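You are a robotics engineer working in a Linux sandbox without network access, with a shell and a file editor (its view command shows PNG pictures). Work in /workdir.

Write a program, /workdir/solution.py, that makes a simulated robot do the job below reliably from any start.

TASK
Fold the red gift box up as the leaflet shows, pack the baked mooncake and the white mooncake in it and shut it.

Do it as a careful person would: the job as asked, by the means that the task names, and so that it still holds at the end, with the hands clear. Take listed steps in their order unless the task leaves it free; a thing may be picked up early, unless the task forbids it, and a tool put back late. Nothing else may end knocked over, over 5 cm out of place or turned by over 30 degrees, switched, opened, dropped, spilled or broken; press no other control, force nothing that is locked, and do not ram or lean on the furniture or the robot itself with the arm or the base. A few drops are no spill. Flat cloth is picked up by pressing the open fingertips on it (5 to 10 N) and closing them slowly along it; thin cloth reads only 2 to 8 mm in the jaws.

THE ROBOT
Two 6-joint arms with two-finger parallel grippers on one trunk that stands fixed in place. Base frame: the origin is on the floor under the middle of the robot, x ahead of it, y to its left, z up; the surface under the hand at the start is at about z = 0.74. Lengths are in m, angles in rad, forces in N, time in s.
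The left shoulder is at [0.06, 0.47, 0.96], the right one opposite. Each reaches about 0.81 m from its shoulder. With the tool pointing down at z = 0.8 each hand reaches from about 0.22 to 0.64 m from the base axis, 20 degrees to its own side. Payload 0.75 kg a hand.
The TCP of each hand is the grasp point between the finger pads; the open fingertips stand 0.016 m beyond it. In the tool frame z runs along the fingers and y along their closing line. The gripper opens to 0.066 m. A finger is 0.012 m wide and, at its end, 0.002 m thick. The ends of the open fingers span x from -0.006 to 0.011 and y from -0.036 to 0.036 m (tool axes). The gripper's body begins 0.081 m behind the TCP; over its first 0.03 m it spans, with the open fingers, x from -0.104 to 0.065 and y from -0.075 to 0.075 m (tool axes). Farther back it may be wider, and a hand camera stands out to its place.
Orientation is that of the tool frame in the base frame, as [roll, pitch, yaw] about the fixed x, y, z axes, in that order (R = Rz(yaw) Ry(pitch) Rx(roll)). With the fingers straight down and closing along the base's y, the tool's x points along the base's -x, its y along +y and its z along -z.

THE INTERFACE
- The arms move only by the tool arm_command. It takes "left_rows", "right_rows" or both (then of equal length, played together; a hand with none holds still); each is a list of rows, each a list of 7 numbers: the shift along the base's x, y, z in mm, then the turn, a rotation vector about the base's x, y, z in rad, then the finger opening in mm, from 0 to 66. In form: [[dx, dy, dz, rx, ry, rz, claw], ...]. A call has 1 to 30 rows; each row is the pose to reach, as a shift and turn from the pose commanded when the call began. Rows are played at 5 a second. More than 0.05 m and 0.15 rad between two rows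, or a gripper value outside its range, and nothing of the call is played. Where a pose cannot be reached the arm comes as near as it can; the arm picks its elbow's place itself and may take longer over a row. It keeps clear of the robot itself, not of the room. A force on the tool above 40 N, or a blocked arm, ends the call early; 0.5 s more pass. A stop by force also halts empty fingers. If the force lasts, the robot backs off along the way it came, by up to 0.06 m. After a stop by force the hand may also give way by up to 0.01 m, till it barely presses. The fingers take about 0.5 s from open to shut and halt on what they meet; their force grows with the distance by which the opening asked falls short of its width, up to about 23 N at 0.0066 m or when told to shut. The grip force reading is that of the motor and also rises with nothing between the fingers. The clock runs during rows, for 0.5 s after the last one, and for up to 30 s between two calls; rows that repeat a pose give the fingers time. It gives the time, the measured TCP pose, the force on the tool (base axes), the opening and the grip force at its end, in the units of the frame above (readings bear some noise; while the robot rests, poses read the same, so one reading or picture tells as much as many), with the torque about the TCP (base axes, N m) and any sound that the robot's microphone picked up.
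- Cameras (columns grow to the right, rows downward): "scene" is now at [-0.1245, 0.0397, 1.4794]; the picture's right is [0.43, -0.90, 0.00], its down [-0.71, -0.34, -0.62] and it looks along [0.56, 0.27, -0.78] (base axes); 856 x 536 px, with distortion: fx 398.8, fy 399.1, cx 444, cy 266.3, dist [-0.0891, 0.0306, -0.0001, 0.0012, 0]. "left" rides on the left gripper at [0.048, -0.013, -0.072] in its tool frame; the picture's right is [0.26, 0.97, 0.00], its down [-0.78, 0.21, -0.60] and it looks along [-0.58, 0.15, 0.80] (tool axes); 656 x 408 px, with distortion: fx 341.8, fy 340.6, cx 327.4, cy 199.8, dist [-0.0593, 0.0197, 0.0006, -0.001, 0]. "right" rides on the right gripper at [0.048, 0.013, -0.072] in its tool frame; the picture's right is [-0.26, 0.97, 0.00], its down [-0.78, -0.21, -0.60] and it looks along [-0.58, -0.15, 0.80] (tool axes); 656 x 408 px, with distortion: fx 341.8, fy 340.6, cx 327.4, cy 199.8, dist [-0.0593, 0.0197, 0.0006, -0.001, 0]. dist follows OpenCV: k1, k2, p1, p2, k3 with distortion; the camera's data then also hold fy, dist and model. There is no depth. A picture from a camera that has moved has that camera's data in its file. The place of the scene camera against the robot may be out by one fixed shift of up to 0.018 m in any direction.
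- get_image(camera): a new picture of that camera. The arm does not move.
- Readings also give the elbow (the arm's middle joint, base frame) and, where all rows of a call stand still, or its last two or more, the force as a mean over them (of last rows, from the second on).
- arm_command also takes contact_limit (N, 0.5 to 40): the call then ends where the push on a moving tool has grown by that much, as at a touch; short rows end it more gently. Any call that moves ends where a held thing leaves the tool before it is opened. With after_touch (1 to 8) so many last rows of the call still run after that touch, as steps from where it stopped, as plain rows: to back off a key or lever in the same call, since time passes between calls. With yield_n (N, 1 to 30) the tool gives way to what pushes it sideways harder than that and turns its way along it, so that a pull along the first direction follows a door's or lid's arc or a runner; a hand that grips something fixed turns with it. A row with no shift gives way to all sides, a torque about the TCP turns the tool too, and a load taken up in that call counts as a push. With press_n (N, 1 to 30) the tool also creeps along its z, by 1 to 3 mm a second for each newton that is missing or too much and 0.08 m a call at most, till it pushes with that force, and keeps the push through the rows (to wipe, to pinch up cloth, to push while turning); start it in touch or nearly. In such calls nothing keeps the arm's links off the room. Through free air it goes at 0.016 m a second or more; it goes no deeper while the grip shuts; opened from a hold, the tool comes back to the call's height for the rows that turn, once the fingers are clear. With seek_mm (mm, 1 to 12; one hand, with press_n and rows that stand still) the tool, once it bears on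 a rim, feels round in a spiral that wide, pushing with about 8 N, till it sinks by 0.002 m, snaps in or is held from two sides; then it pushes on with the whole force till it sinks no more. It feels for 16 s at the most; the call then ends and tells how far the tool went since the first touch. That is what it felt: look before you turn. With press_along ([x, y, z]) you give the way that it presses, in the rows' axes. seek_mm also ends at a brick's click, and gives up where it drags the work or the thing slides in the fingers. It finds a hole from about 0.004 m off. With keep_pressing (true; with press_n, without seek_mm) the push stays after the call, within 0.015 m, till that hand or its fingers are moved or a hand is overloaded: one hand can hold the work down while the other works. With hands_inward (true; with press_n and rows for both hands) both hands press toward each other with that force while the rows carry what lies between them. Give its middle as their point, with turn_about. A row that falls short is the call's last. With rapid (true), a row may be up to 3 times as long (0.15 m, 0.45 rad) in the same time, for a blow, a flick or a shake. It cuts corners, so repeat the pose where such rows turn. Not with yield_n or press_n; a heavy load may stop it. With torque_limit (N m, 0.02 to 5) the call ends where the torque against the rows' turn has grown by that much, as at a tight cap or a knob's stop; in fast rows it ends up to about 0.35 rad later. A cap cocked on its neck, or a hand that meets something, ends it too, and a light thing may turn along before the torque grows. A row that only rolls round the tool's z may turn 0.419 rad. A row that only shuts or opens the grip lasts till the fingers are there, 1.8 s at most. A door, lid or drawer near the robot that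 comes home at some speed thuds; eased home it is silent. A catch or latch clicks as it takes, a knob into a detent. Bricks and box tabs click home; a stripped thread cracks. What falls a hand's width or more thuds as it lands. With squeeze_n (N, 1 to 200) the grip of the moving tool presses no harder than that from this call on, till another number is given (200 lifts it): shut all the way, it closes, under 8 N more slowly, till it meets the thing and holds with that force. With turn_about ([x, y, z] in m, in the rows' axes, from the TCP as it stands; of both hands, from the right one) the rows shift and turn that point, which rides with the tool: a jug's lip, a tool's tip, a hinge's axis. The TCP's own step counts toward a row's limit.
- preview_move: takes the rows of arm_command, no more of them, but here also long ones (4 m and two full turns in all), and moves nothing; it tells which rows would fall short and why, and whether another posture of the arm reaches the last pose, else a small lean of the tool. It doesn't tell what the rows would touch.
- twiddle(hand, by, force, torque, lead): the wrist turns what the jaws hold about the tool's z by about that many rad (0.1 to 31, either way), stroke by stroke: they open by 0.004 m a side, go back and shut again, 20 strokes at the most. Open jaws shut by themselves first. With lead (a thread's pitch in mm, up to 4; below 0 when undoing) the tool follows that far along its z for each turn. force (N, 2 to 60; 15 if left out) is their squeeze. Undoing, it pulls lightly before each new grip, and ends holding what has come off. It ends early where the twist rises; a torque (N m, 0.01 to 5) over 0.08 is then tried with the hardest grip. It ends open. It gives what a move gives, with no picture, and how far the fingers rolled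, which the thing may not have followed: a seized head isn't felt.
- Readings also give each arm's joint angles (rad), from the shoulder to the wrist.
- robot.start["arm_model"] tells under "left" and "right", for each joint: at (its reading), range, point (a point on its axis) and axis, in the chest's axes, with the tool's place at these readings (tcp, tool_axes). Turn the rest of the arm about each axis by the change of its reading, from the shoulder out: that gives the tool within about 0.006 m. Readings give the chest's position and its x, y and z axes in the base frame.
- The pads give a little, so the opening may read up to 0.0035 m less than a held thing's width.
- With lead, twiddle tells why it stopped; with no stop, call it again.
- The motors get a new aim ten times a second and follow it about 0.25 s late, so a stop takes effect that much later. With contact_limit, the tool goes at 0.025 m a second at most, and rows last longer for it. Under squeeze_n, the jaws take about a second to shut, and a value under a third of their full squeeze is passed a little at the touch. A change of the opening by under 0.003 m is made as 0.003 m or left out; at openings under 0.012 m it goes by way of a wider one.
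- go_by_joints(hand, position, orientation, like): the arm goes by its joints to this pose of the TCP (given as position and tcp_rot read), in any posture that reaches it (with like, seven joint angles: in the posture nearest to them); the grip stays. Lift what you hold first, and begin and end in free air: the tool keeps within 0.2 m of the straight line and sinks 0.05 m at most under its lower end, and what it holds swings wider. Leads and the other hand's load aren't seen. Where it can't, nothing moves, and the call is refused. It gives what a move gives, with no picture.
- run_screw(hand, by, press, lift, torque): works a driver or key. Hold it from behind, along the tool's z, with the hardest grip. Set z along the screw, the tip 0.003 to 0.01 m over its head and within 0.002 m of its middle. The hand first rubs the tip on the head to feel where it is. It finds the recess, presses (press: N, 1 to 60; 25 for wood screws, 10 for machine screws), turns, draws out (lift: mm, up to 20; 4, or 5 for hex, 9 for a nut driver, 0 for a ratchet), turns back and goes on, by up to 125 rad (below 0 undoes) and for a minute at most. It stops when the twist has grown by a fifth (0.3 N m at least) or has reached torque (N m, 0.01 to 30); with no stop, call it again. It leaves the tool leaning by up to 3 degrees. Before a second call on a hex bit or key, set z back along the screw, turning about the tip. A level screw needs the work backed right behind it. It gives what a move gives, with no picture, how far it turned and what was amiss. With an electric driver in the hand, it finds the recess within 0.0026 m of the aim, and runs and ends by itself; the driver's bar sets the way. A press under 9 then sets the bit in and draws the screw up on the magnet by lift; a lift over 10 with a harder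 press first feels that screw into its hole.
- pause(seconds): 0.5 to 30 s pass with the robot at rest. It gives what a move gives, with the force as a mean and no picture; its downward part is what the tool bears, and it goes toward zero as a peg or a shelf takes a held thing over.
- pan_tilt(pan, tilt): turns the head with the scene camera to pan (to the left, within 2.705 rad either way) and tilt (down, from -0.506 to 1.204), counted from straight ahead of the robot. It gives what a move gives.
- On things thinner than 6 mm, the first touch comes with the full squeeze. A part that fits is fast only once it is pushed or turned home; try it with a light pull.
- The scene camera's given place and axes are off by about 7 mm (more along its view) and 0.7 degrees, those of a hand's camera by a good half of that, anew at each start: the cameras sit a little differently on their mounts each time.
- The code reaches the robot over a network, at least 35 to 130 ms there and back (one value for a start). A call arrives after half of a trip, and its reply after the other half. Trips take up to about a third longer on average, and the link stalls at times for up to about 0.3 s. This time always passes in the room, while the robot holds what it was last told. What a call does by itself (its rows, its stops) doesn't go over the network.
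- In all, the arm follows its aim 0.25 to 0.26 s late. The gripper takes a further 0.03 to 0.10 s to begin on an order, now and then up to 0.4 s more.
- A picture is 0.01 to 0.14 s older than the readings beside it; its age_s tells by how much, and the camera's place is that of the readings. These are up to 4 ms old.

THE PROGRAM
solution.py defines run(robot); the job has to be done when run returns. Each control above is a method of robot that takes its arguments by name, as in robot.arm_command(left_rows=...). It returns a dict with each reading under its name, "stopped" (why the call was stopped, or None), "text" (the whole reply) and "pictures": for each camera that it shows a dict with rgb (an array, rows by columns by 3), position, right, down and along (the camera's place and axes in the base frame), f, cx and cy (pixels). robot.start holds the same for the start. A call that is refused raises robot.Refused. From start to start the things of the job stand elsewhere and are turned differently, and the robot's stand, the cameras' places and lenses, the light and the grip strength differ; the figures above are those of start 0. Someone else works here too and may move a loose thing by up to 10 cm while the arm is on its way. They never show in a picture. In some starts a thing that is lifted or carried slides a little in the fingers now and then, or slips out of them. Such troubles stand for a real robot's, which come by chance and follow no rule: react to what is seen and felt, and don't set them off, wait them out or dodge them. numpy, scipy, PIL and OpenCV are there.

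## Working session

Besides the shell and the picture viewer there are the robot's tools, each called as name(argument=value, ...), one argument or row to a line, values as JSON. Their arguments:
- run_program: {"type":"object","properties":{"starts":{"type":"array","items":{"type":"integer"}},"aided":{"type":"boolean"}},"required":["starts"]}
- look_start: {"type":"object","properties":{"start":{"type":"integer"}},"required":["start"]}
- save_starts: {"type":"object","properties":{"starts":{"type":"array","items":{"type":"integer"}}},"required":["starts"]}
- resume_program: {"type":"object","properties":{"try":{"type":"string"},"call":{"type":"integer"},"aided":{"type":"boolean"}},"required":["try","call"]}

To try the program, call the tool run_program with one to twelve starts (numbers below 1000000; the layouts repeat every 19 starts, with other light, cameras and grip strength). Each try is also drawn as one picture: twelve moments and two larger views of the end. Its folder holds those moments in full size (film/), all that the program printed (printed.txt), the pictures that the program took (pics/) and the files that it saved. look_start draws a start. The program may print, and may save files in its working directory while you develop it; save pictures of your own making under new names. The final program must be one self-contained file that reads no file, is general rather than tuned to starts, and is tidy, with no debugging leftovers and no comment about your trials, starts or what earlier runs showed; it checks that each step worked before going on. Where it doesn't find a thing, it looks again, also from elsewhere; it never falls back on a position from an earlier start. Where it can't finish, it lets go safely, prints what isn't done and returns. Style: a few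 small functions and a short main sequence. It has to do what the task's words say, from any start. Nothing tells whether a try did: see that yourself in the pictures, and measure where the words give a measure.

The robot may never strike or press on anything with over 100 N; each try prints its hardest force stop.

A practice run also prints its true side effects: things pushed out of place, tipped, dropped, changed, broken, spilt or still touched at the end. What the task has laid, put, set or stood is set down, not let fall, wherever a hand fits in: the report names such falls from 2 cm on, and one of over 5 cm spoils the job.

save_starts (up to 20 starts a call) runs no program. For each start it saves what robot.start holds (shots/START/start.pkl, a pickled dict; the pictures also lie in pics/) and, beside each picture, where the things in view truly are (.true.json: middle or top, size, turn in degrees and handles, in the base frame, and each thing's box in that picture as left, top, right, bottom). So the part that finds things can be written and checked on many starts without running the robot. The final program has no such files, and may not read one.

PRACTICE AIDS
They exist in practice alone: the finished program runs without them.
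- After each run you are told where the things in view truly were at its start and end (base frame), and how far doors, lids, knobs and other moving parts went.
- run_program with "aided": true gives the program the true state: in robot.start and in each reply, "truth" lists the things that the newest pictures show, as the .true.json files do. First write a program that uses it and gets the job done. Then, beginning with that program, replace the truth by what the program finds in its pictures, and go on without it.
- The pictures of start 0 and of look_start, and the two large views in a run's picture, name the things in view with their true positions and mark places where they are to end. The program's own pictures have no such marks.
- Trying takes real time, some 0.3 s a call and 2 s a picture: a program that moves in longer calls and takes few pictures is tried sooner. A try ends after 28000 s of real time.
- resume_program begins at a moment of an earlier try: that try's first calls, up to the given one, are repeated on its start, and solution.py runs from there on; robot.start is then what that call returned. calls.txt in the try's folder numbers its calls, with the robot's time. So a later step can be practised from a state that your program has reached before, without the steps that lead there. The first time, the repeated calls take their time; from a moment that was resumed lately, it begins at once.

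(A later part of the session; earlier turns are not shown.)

View /tmp/m0.png

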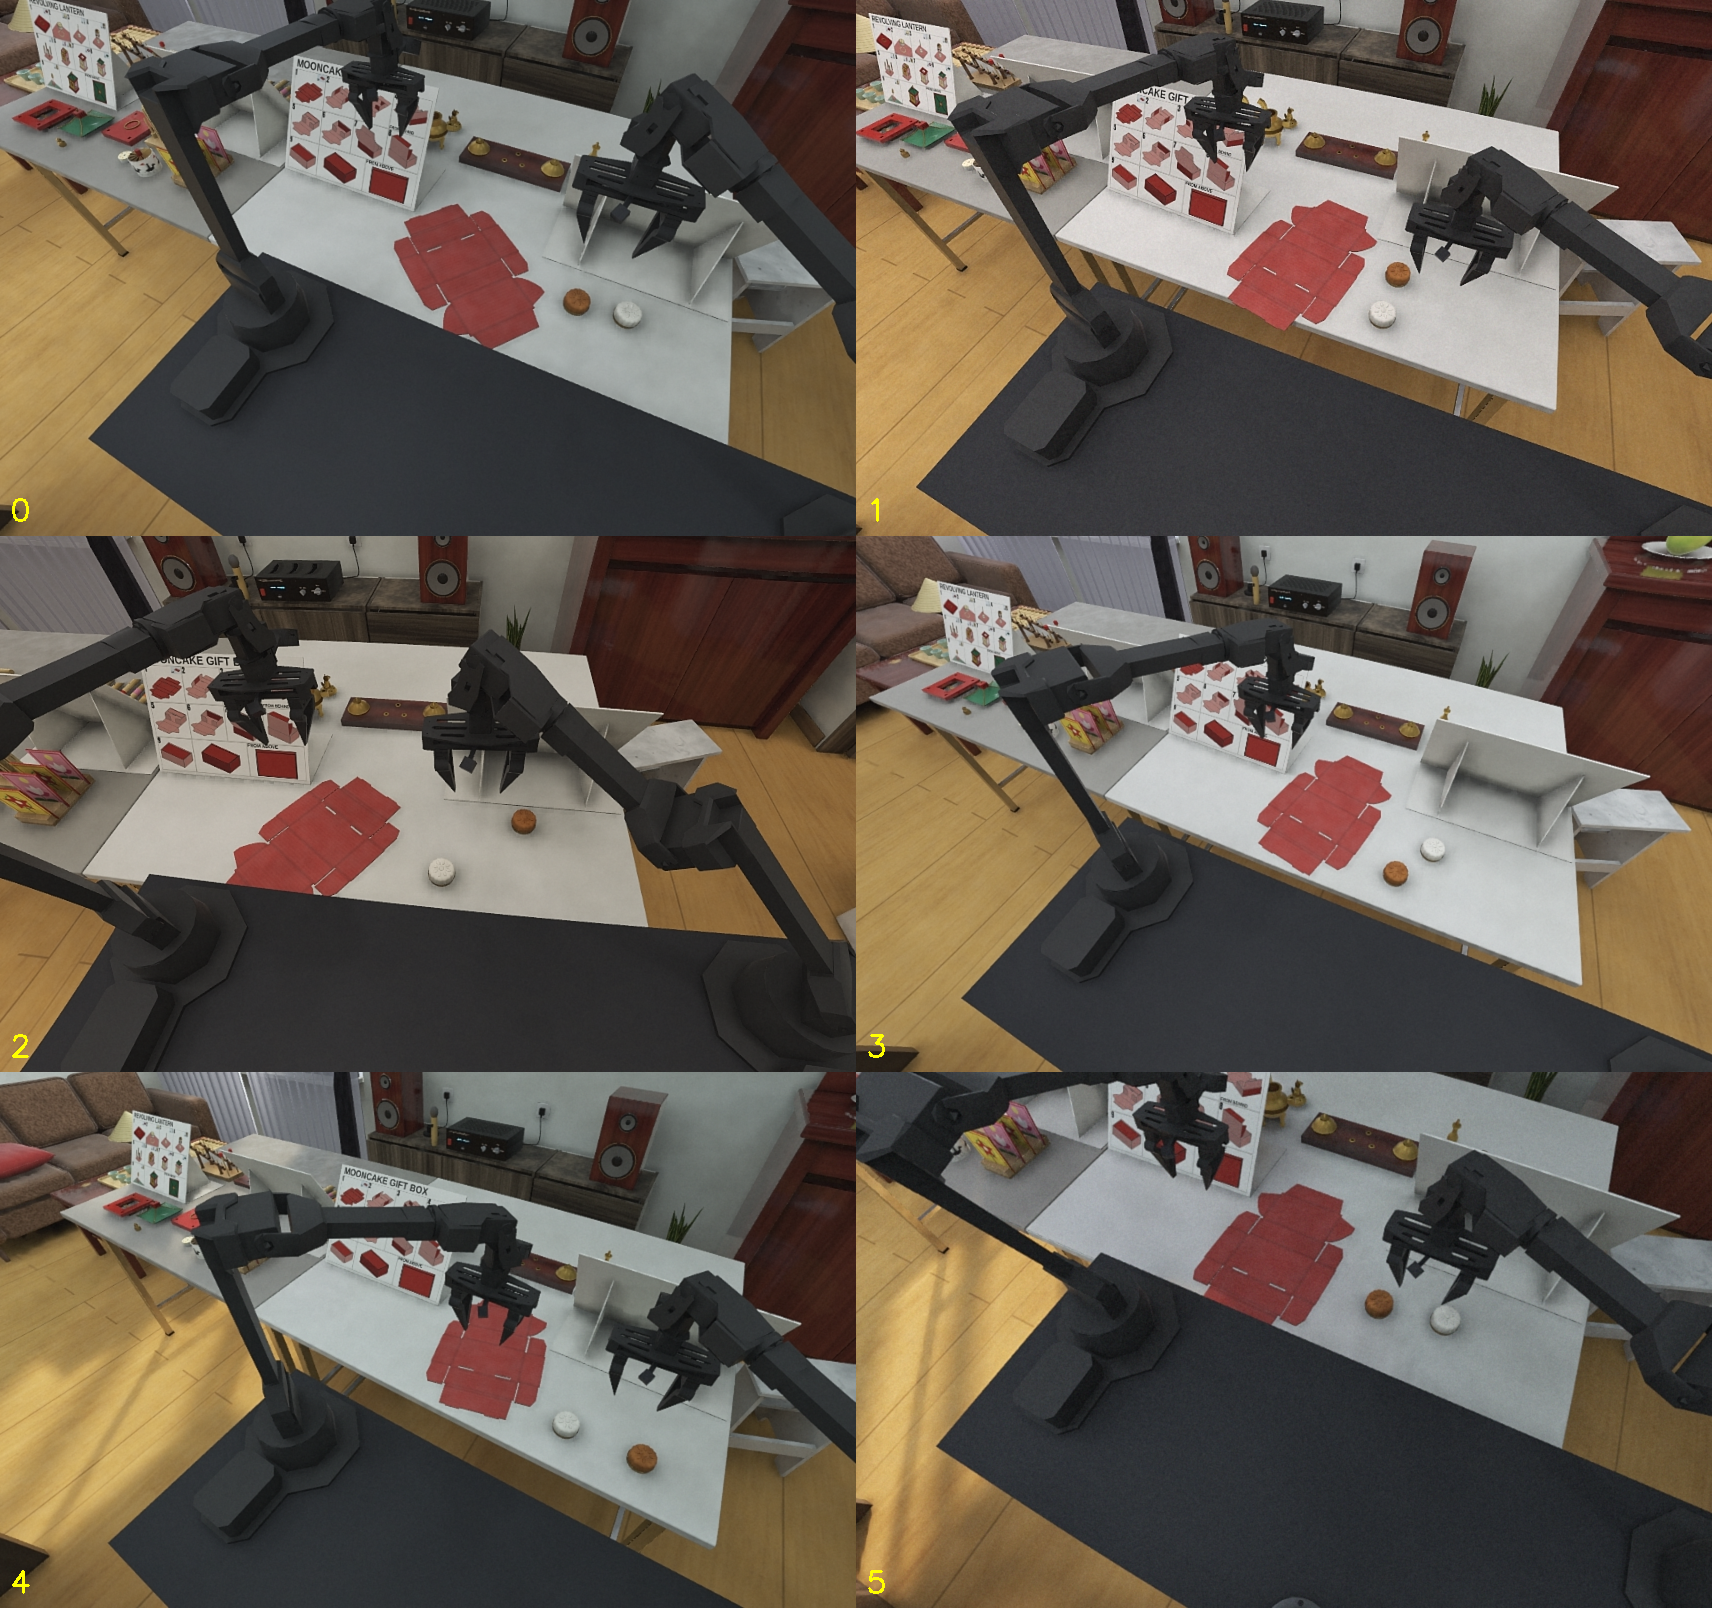

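View /tmp/m1.png

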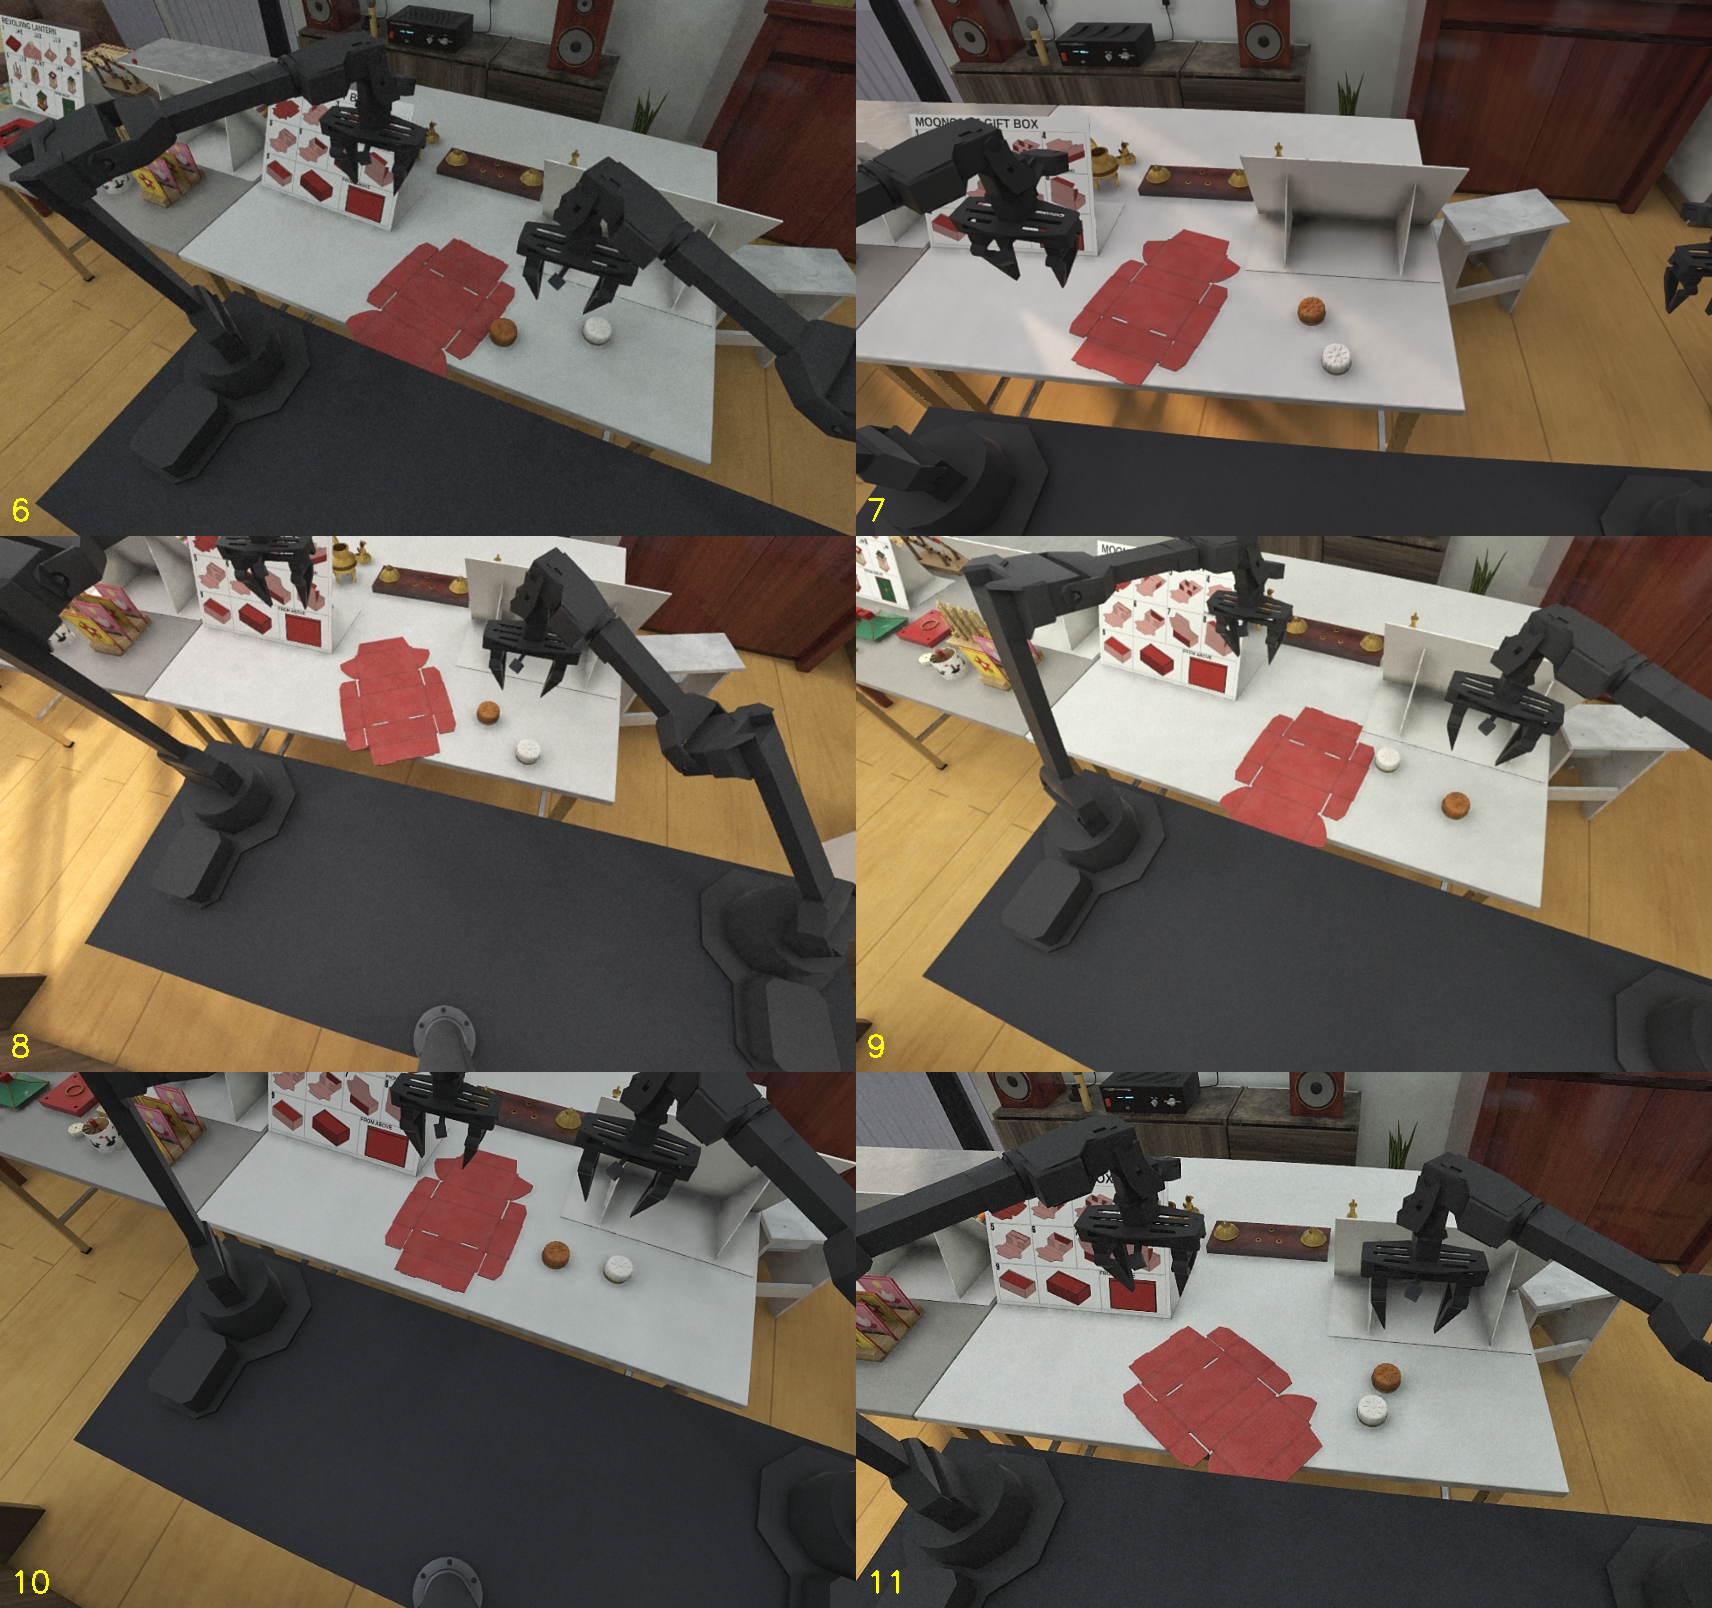

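View /tmp/m2.png

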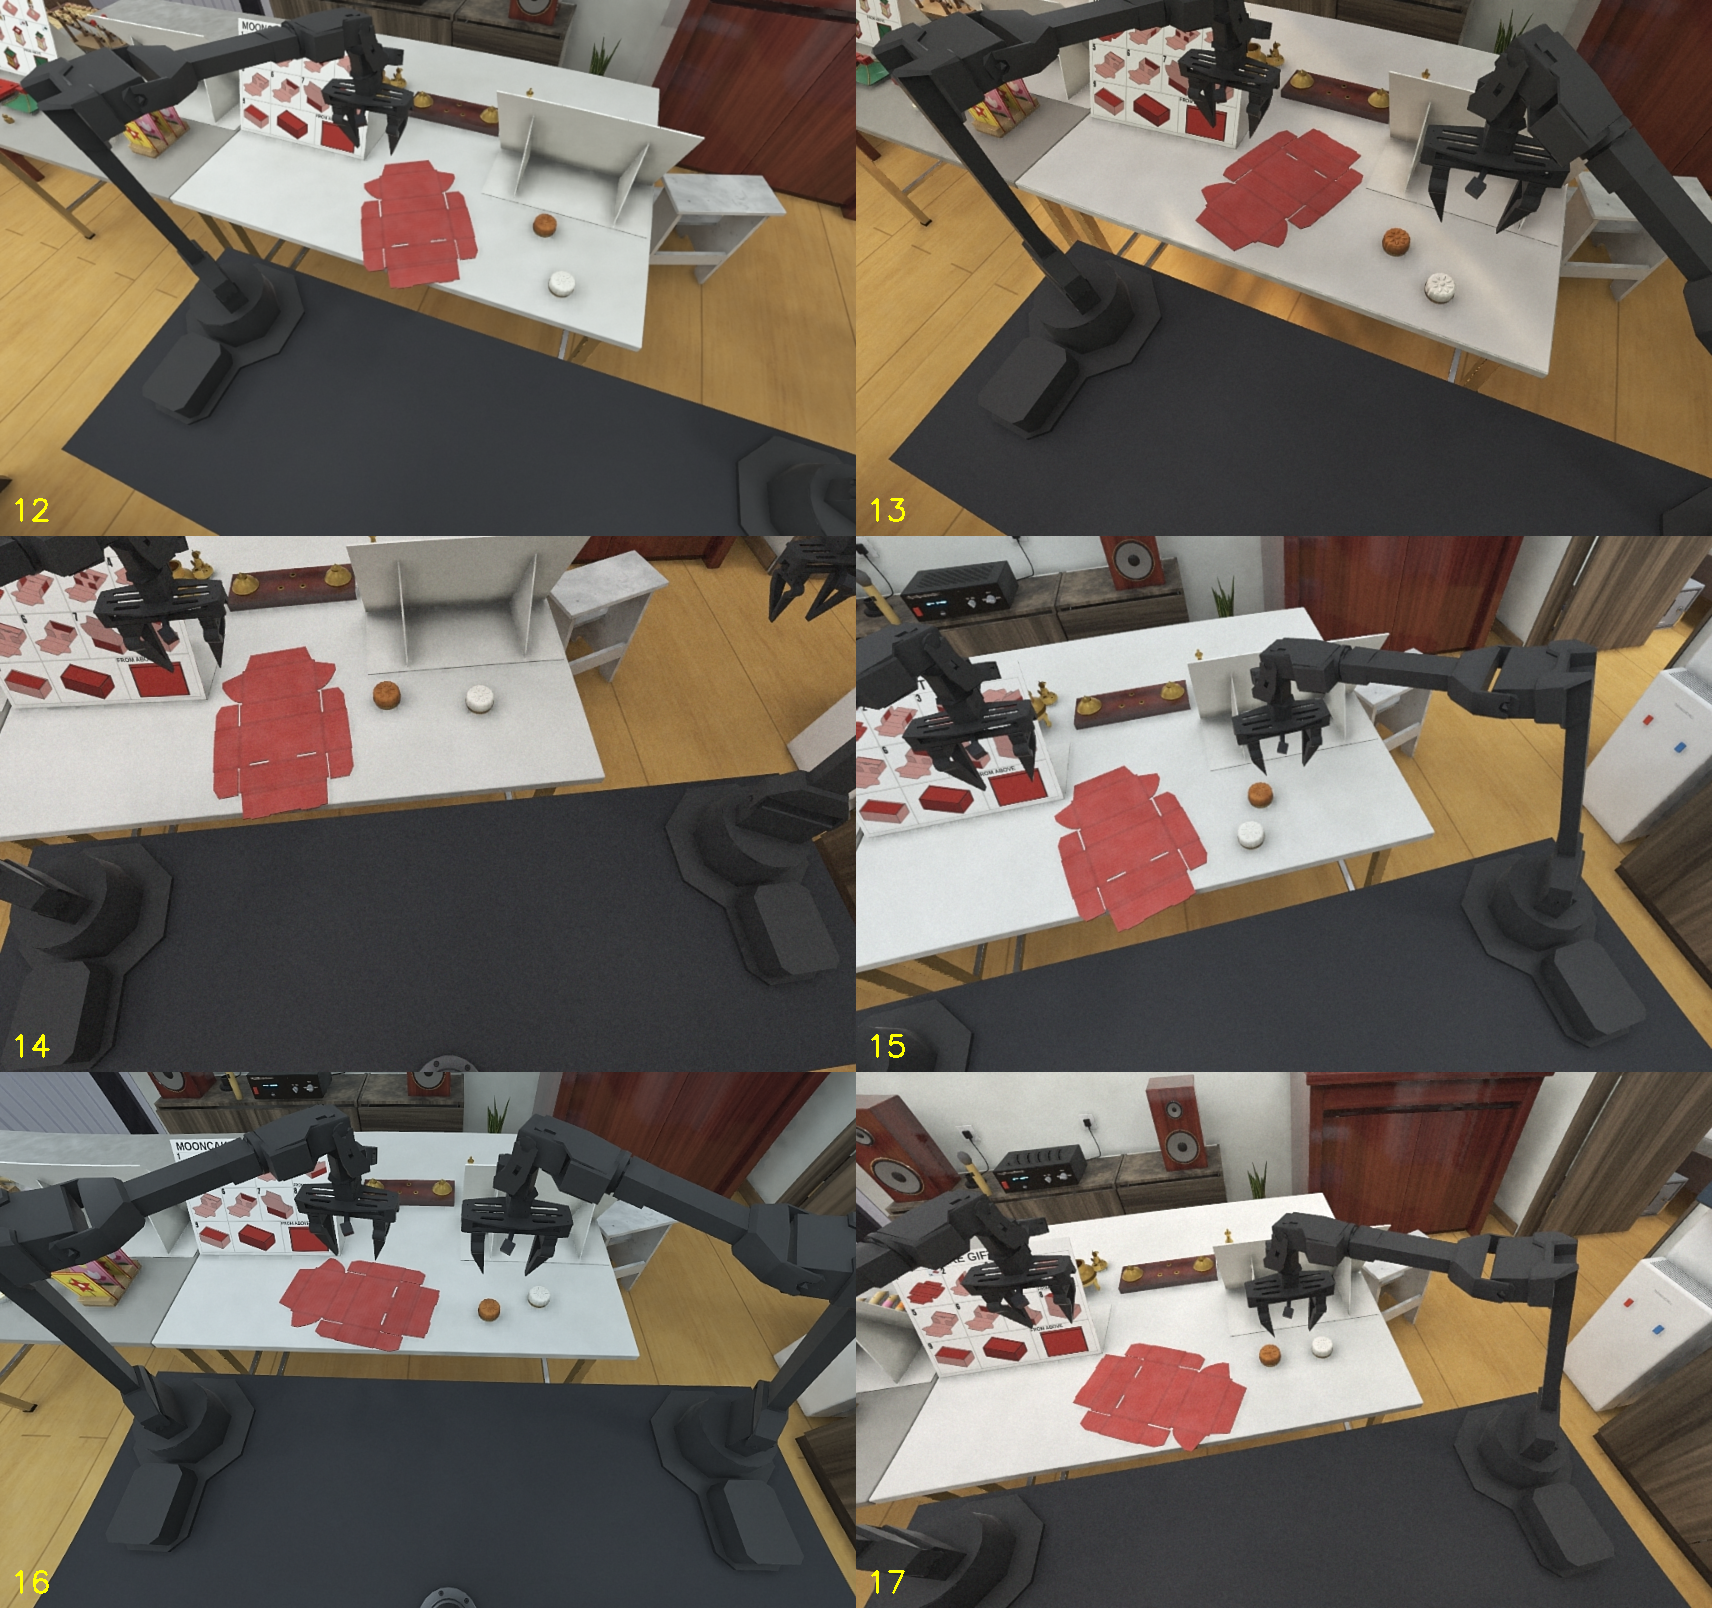

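```bash
mkdir -p /workdir/dev; cd /workdir; cat > solution.py <<'EOF'
import numpy as np, pickle
from scipy.spatial.transform import Rotation as Rot
def Rm(rpy): return Rot.from_euler('xyz', rpy).as_matrix()
class A:
    def __init__(s, robot):
        s.r=robot; s.last=robot.start
        s.p={h:np.array(robot.start[h+'_position']) for h in ('left','right')}
        s.R={h:Rm(robot.start[h+'_tcp_rot']) for h in ('left','right')}
    def go(s,h,p,R,g=66,**k):
        d=np.array(p)-s.p[h]; rv=Rot.from_matrix(R@s.R[h].T).as_rotvec()
        n=int(max(2,np.ceil(np.linalg.norm(d)/0.03),np.ceil(np.linalg.norm(rv)/0.12)))
        rows=[[*(d*1000*i/n),*(rv*i/n),g] for i in range(1,n+1)]
        rows=[[float(x) for x in r] for r in rows]
        o=s.r.arm_command(**{h+'_rows':rows},**k)
        s.p[h]=np.array(p); s.R[h]=R; s.last=o
        print('cmd',h,np.round(p,4),np.round(Rot.from_matrix(R).as_euler('xyz'),3)); print(o['text']); print(o.keys(), o['pictures'].keys())
        return o
D=np.diag([-1.,1,-1])
def run(robot):
    print(dir(robot))
    a=A(robot)
    Ry=lambda t:Rot.from_euler('y',t).as_matrix()
    a.go('left',[0.40,0.52,0.97],Ry(-0.3)@D); robot.get_image(camera='left')
    a.go('left',[0.42,0.52,0.88],Ry(-0.35)@D); robot.get_image(camera='left')
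    a.go('left',[0.42,0.62,0.88],Ry(-0.35)@D); robot.get_image(camera='left')
    a.go('left',[0.42,0.72,0.88],Ry(-0.35)@D); robot.get_image(camera='left')
    a.go('left',[0.44,0.72,0.95],Ry(-0.35)@D); robot.get_image(camera='left')
    a.go('left',[0.44,0.62,0.95],Ry(-0.35)@D); robot.get_image(camera='left')
    a.go('left',[0.44,0.52,0.95],Ry(-0.35)@D); robot.get_image(camera='left')
    a.go('left',[0.40,0.30,0.98],Ry(0.4)@D); robot.get_image(camera='left')
    a.go('left',[0.40,0.20,0.98],Ry(0.5)@D); robot.get_image(camera='left')
    a.go('left',[0.42,0.25,0.88],Ry(0.5)@D); o=robot.get_image(camera='left')
    print(o['text'])
    robot.get_image(camera='scene')
EOF
```

```text
(no output)
```

run_program(
  starts=[0],
  aided=true,
)

```text
start 0: the program ran to its end; ended at 17 s after 21 calls; force stops 0; side effects: none; picture: runs/002_start0/film.png
truly, at the start (base frame, m): red gift box middle [0.414, 0.255, 0.741], turned 141.0 degrees; baked mooncake middle [0.396, -0.024, 0.755], turned 17.0 degrees; red gift box inside top [0.413, 0.254, 0.743], turned 141.0 degrees; white mooncake middle [0.411, -0.13, 0.755], turned -55.0 degrees; red gift box right front ear middle [0.38, 0.383, 0.741], turned to -0.0 degrees (shut 90.0, open 0.0); red gift box inner wall middle [0.499, 0.36, 0.741], turned to -0.0 degrees (shut 90.0, open 0.0); red gift box wall top middle [0.481, 0.338, 0.741], turned to -0.0 degrees (shut 90.0, open 0.0); red gift box front wall middle [0.463, 0.316, 0.741], turned to -0.0 degrees (shut 90.0, open 0.0); red gift box right side middle [0.331, 0.322, 0.741], turned to -0.0 degrees (shut 90.0, open 0.0); red gift box lid flap middle [0.279, 0.086, 0.741], turned to -0.0 degrees (shut 90.0, open 0.0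); gift box leaflet middle [0.592, 0.63, 0.873], turned -90.0 degrees; red gift box left lid wing middle [0.393, 0.078, 0.741], turned to 0.0 degrees (shut 90.0, open 0.0); red gift box lid middle [0.321, 0.139, 0.741], turned to -0.0 degrees (shut 90.0, open 0.0); red gift box left front ear middle [0.546, 0.249, 0.741], turned to -0.0 degrees (shut 90.0, open 0.0); red gift box right back ear middle [0.283, 0.262, 0.741], turned to 0.0 degrees (shut 90.0, open 0.0); red gift box back wall middle [0.366, 0.195, 0.741], turned to -0.0 degrees (shut 90.0, open 0.0)
truly, at the end (base frame, m): red gift box middle [0.414, 0.255, 0.741], turned 141.0 degrees; baked mooncake middle [0.396, -0.024, 0.755], turned 17.0 degrees; red gift box inside top [0.413, 0.254, 0.743], turned 141.0 degrees; white mooncake middle [0.411, -0.13, 0.755], turned -55.0 degrees; red gift box back wall middle [0.366, 0.195, 0.741], turned to -0.0 degrees (shut 90.0, open 0.0); red gift box front wall middle [0.463, 0.316, 0.741], turned to -0.0 degrees (shut 90.0, open 0.0); red gift box left side middle [0.498, 0.188, 0.741], turned to -0.0 degrees (shut 90.0, open 0.0); red gift box wall top middle [0.481, 0.338, 0.741], turned to -0.0 degrees (shut 90.0, open 0.0); red gift box right side middle [0.331, 0.322, 0.741], turned to -0.0 degrees (shut 90.0, open 0.0); red gift box left back ear middle [0.45, 0.128, 0.741], turned to 0.0 degrees (shut 90.0, open 0.0); red gift box left front ear middle [0.546, 0.249, 0.741], turned to -0.0 degrees (shut 90.0, open 0.0); red gift box inner wall middle [0.499, 0.36, 0.741], turned to -0.0 degrees (shut 90.0, open 0.0); red gift box right back ear middle [0.283, 0.262, 0.741], turned to 0.0 degrees (shut 90.0, open 0.0); red gift box right front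 ear middle [0.38, 0.383, 0.741], turned to -0.0 degrees (shut 90.0, open 0.0); red gift box lid middle [0.321, 0.139, 0.741], turned to -0.0 degrees (shut 90.0, open 0.0); red gift box left lid wing middle [0.393, 0.078, 0.741], turned to 0.0 degrees (shut 90.0, open 0.0)
truly, parts that move: red gift box right front ear turns from 90 (shut) to 0 (open) degrees: -0 at the start, -0 to -0 on the way, -0 at the end; red gift box inner wall turns from 90 (shut) to 0 (open) degrees: -0 at the start, -0 to -0 on the way, -0 at the end; red gift box wall top turns from 90 (shut) to 0 (open) degrees: -0 at the start, -0 to -0 on the way, -0 at the end; red gift box front wall turns from 90 (shut) to 0 (open) degrees: -0 at the start, -0 to -0 on the way, -0 at the end; red gift box right side turns from 90 (shut) to 0 (open) degrees: -0 at the start, -0 to -0 on the way, -0 at the end; red gift box lid flap turns from 90 (shut) to 0 (open) degrees: -0 at the start, -0 to -0 on the way, -0 at the end; red gift box left lid wing turns from 90 (shut) to 0 (open) degrees: 0 at the start, 0 to 0 on the way, 0 at the end; red gift box lid turns from 90 (shut) to 0 (open) degrees: -0 at the start, -0 to -0 on the way, -0 at the end
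rque: [0.01, -0.07, -0.11]
left_finger_gap: 0.066
left_gripper_force: 0.1
left_joint angles: [0.555, 0.576, 0.0, 1.075, 0.26, 1.916, 0.59]
left_elbow: [0.2409, 0.358, 1.1789]
right_position: [0.2873, -0.0142, 1.0616]
right_tcp_rot: [-3.119, -0.012, -3.135]
right_wrist_force: [-0.9, -0.9, -0.8]
right_ft_torque: [-0.07, 0.01, 0.0]
right_finger_gap: 0.066
right_gripper_force: 0.1
right_joint angles: [1.107, 0.668, 0.0, 0.553, 0.002, 1.946, 1.1]
right_elbow: [0.1639, -0.262, 1.159]
left joints allow a turn about the tool's z of: [3.665, -2.443]
chest position: [0.0, -0.0, 0.96]
chest axes: [[1.0, 0.0, 0.0], [0.0, 1.0, 0.0], [0.0, 0.0, 1.0]]
head pan, tilt: [0.449, 0.902]
dict_keys(['stopped', 'text', 'time_s', 'left_position', 'left_tcp_rot', 'left_wrist_force', 'left_ft_torque', 'left_finger_gap', 'left_gripper_force', 'left_joint angles', 'left_elbow', 'right_position', 'right_tcp_rot', 'right_wrist_force', 'right_ft_torque', 'right_finger_gap', 'right_gripper_force', 'right_joint angles', 'right_elbow', "left joints allow a turn about the tool's z of", 'chest position', 'chest axes', 'head pan, tilt', 'truth', 'pictures']) dict_keys([])
cmd left [0.42 0.25 0.88] [ 3.142 -0.5    3.142]
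time_s: 16.3
left_position: [0.4191, 0.247, 0.8846]
left_tcp_rot: [3.136, -0.487, -3.138]
left_wrist_force: [0.8, -0.7, 1.6]
left_ft_torque: [0.06, 0.06, 0.05]
left_finger_gap: 0.066
left_gripper_force: 0.1
left_joint angles: [0.459, 0.628, 0.0, 1.306, 0.206, 1.653, 0.431]
left_elbow: [0.2608, 0.3708, 1.1679]
right_position: [0.2873, -0.0142, 1.0615]
right_tcp_rot: [-3.119, -0.012, -3.135]
right_wrist_force: [0.1, -0.4, -0.3]
right_ft_torque: [-0.03, -0.01, 0.01]
right_finger_gap: 0.066
right_gripper_force: 0.1
right_joint angles: [1.107, 0.668, 0.0, 0.553, 0.002, 1.946, 1.1]
right_elbow: [0.1639, -0.262, 1.159]
left joints allow a turn about the tool's z of: [3.491, -2.618]
chest position: [0.0, -0.0, 0.96]
chest axes: [[1.0, 0.0, 0.0], [0.0, 1.0, 0.0], [0.0, 0.0, 1.0]]
head pan, tilt: [0.449, 0.902]
dict_keys(['stopped', 'text', 'time_s', 'left_position', 'left_tcp_rot', 'left_wrist_force', 'left_ft_torque', 'left_finger_gap', 'left_gripper_force', 'left_joint angles', 'left_elbow', 'right_position', 'right_tcp_rot', 'right_wrist_force', 'right_ft_torque', 'right_finger_gap', 'right_gripper_force', 'right_joint angles', 'right_elbow', "left joints allow a turn about the tool's z of", 'chest position', 'chest axes', 'head pan, tilt', 'truth', 'pictures']) dict_keys([])
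taken
```

```bash
cd /workdir; ls -R runs/002_start0 | head -80; cat runs/002_start0/calls.txt; grep -A4 '^cmd' runs/002_start0/printed.txt | grep -v time_s | head -70; head -1 runs/002_start0/printed.txt
```

```text
runs/002_start0:
calls.txt
film
film.png
pics
printed.txt
solution.py

runs/002_start0/film:
00_0s.png
01_0s.png
02_6s.png
03_6s.png
04_6s.png
05_13s.png
06_13s.png
07_17s.png
08_17s.png
09_17s.png
10_17s.png
11_17s.png

runs/002_start0/pics:
000_left.json
000_left.png
000_right.json
000_right.png
000_scene.json
000_scene.png
002_left.json
002_left.png
004_left.json
004_left.png
006_left.json
006_left.png
009_left.json
009_left.png
011_left.json
011_left.png
013_left.json
013_left.png
015_left.json
015_left.png
018_left.json
018_left.png
020_left.json
020_left.png
022_left.json
022_left.png
023_scene.json
023_scene.png
1 1.6 s arm_command
2 1.8 s get_image
3 3.2 s arm_command
4 3.3 s get_image
5 4.8 s arm_command
6 4.9 s get_image
7 6.3 s arm_command
8 6.5 s get_image
9 7.7 s arm_command
10 7.8 s get_image
11 9.3 s arm_command
12 9.4 s get_image
13 10.8 s arm_command
14 10.9 s get_image
15 13.2 s arm_command
16 13.3 s get_image
17 14.8 s arm_command
18 14.9 s get_image
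19 16.3 s arm_command
20 16.4 s get_image
21 16.6 s get_image
cmd left [0.4  0.52 0.97] [3.142 0.3   3.142]
left_position: [0.3997, 0.5183, 0.9695]
left_tcp_rot: [-3.136, 0.292, 3.14]
left_wrist_force: [4.7, 1.2, -0.2]
--
cmd left [0.42 0.52 0.88] [3.142 0.35  3.142]
left_position: [0.4188, 0.5225, 0.8862]
left_tcp_rot: [-3.14, 0.358, -3.133]
left_wrist_force: [0.2, 0.7, 2.1]
--
cmd left [0.42 0.62 0.88] [3.142 0.35  3.142]
left_position: [0.4147, 0.616, 0.8804]
left_tcp_rot: [-3.131, 0.349, -3.14]
left_wrist_force: [-2.7, -2.3, 1.4]
--
cmd left [0.42 0.72 0.88] [3.142 0.35  3.142]
left_position: [0.4166, 0.7163, 0.8797]
left_tcp_rot: [-3.126, 0.349, -3.136]
left_wrist_force: [-3.1, -4.0, 1.0]
--
cmd left [0.44 0.72 0.95] [3.142 0.35  3.142]
left_position: [0.4351, 0.7175, 0.9378]
left_tcp_rot: [-3.112, 0.335, -3.133]
left_wrist_force: [0.0, -0.4, -3.0]
--
cmd left [0.44 0.62 0.95] [3.142 0.35  3.142]
left_position: [0.4401, 0.619, 0.9455]
left_tcp_rot: [-3.126, 0.342, -3.14]
left_wrist_force: [5.0, 2.8, -0.7]
--
cmd left [0.44 0.52 0.95] [3.142 0.35  3.142]
left_position: [0.4399, 0.5199, 0.9484]
left_tcp_rot: [-3.133, 0.341, 3.141]
left_wrist_force: [5.9, 1.4, 0.0]
--
cmd left [0.4  0.3  0.98] [ 3.142 -0.4    3.142]
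left_position: [0.4003, 0.3023, 0.9799]
left_tcp_rot: [3.134, -0.396, -3.138]
left_wrist_force: [-5.7, 1.5, -0.6]
--
cmd left [0.4  0.2  0.98] [ 3.142 -0.5    3.142]
left_position: [0.4005, 0.202, 0.9798]
left_tcp_rot: [3.129, -0.494, -3.138]
left_wrist_force: [-6.4, 4.8, -2.6]
--
cmd left [0.42 0.25 0.88] [ 3.142 -0.5    3.142]
left_position: [0.4191, 0.247, 0.8846]
left_tcp_rot: [3.136, -0.487, -3.138]
left_wrist_force: [0.8, -0.7, 1.6]
['Refused', '__class__', '__delattr__', '__dict__', '__dir__', '__doc__', '__eq__', '__firstlineno__', '__format__', '__ge__', '__getattr__', '__getattribute__', '__getstate__', '__gt__', '__hash__', '__init__', '__init_subclass__', '__le__', '__lt__', '__module__', '__ne__', '__new__', '__reduce__', '__reduce_ex__', '__repr__', '__setattr__', '__sizeof__', '__static_attributes__', '__str__', '__subclasshook__', '__weakref__', '_answer', '_n', 'start']
```

View /workdir/runs/002_start0/film.png

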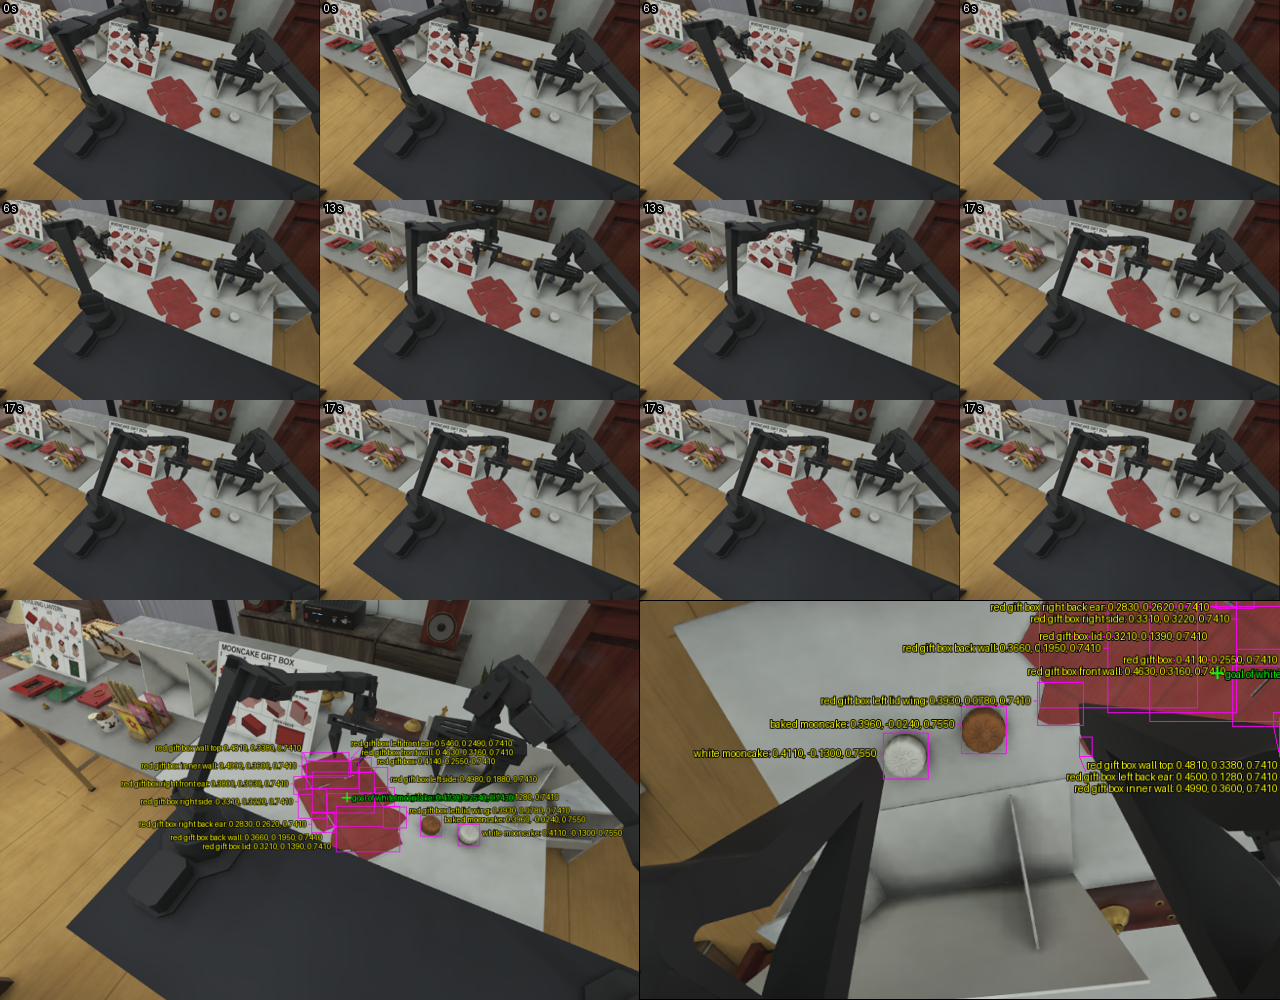

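```bash
cd /workdir; python3 -c "
import cv2, numpy as np
P='runs/002_start0/pics/'
ims=[cv2.rotate(cv2.imread(P+n+'_left.png'),cv2.ROTATE_180) for n in ['004','006','009','015','013','011']]
cv2.imwrite('/tmp/a.png',np.vstack([np.hstack(ims[2::-1]),np.hstack(ims[:2:-1])]))
ims=[cv2.imread(P+n+'_left.png') for n in ['018','020','022','002']]
cv2.imwrite('/tmp/b.png',np.vstack([np.hstack(ims[:2]),np.hstack(ims[2:])]))
"
```

```text
(no output)
```

View /tmp/a.png

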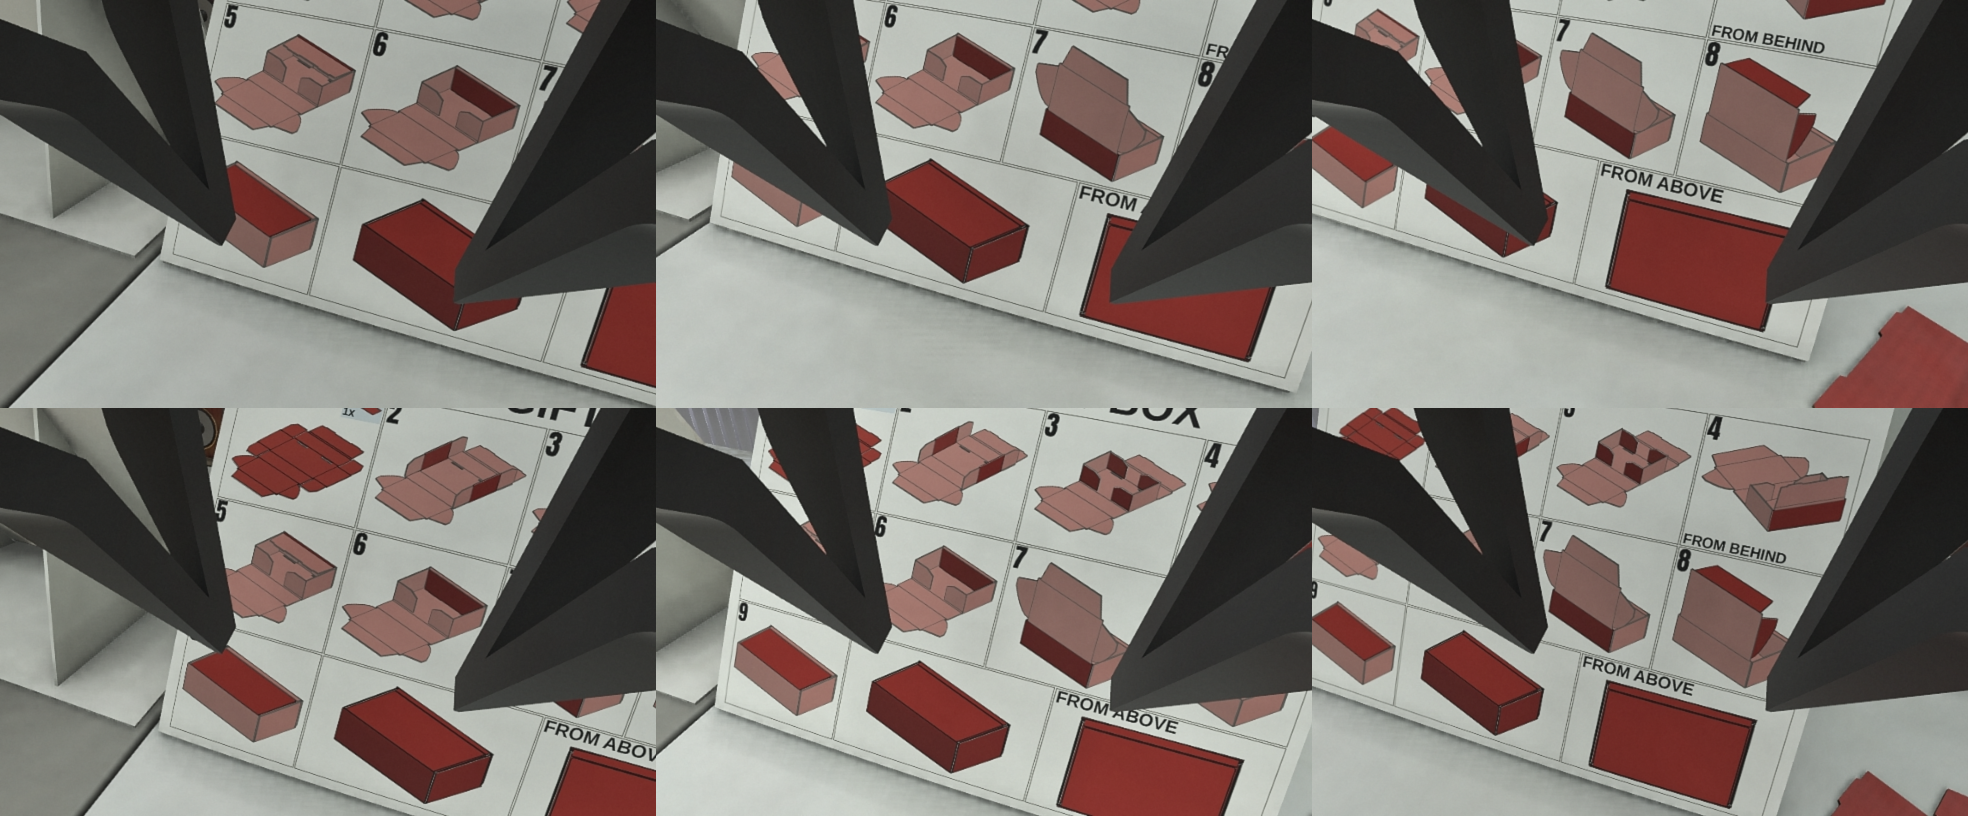

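View /tmp/b.png

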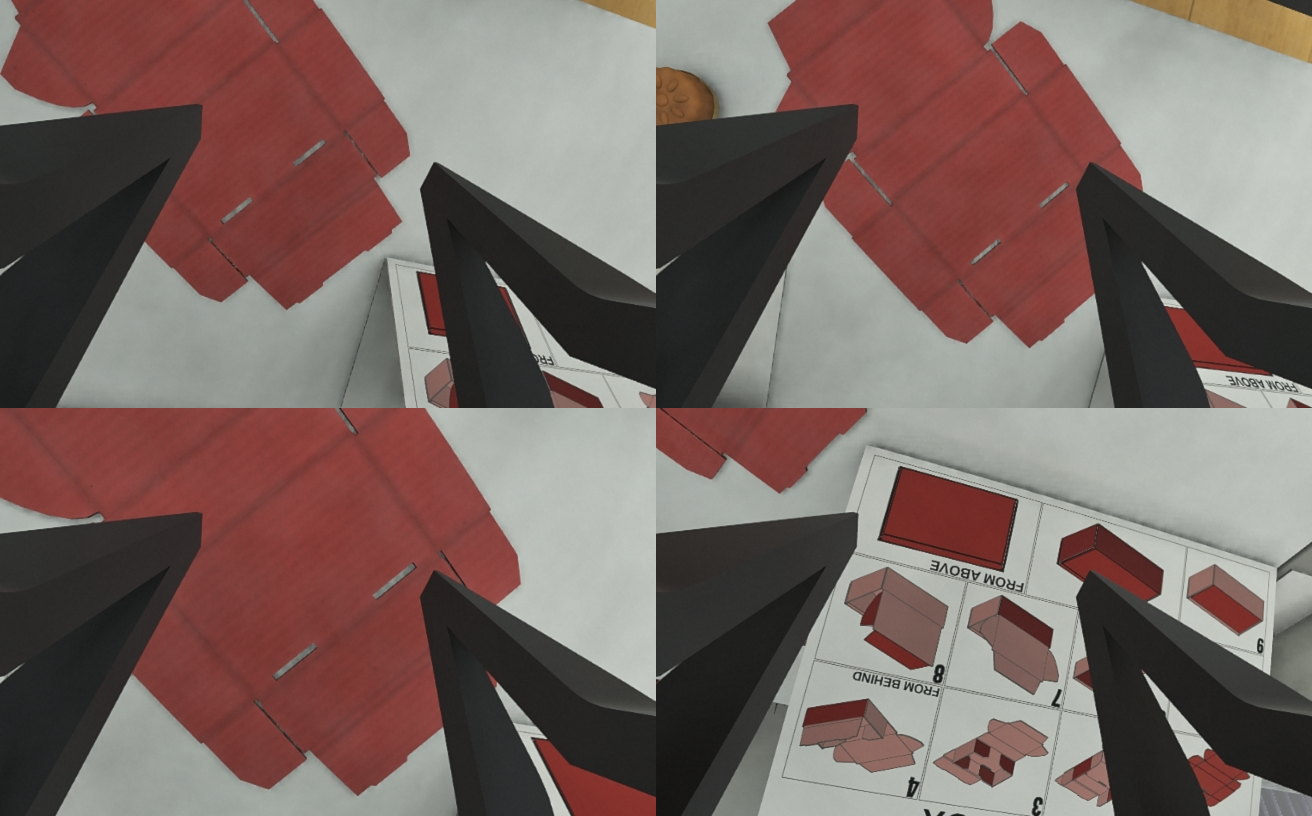

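```bash
cd /workdir; cat > dev/util.py <<'EOF'
import cv2, json, numpy as np
def load(path):
    c=json.load(open(path+'.json')); c={k:(np.array(v) if isinstance(v,list) else v) for k,v in c.items()}
    c['rgb']=cv2.imread(path+'.png')[...,::-1].copy(); return c
def proj(c,P):
    P=np.asarray(P,float); d=P-c['position']
    z=d@c['along']; x=d@c['right']/z; y=d@c['down']/z
    k1,k2,p1,p2,k3=c['dist']; r2=x*x+y*y; f=1+k1*r2+k2*r2*r2
    xd=x*f+2*p1*x*y+p2*(r2+2*x*x); yd=y*f+p1*(r2+2*y*y)+2*p2*x*y
    return np.stack([c['f']*xd+c['cx'],c['fy']*yd+c['cy']],-1)
def rect(c,o,ex,ey,xr,yr,res):
    X,Y=np.meshgrid(np.arange(*xr,res),np.arange(yr[1],yr[0],-res))
    P=np.array(o)+X[...,None]*np.array(ex)+Y[...,None]*np.array(ey)
    uv=proj(c,P).astype(np.float32)
    return cv2.remap(c['rgb'],uv[...,0],uv[...,1],cv2.INTER_CUBIC)
def save(p,im): cv2.imwrite(p,np.ascontiguousarray(im[...,::-1]))
EOF
python3 -c "
import sys; sys.path.insert(0,'dev')
from util import *
P='runs/002_start0/pics/'
r=lambda n:cv2.rotate(cv2.imread(P+n+'_left.png'),cv2.ROTATE_180)
z=lambda im,x,y:cv2.resize(im[y:y+150,x:x+180],None,fx=3,fy=3,interpolation=cv2.INTER_CUBIC)
a=[z(r('011'),360,0),z(r('013'),360,0),z(r('015'),380,0),z(r('009'),195,10),z(r('009'),350,40),z(r('006'),360,40),z(r('004'),370,45),z(r('009'),330,185),z(r('004'),285,185)]
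cv2.imwrite('/tmp/a.png',np.vstack([np.hstack(a[i:i+3]) for i in (0,3,6)]))
t=np.radians(141.3); ex=[np.cos(t),np.sin(t),0]; ey=[-np.sin(t),np.cos(t),0]
out=[rect(load(P+n),[0.414,0.255,0.742],ex,ey,(-0.16,0.16),(-0.19,0.26),0.0005) for n in ['018_left','020_left','022_left']]
save('/tmp/b.png',np.hstack(out))
"
```

```text
(no output)
```

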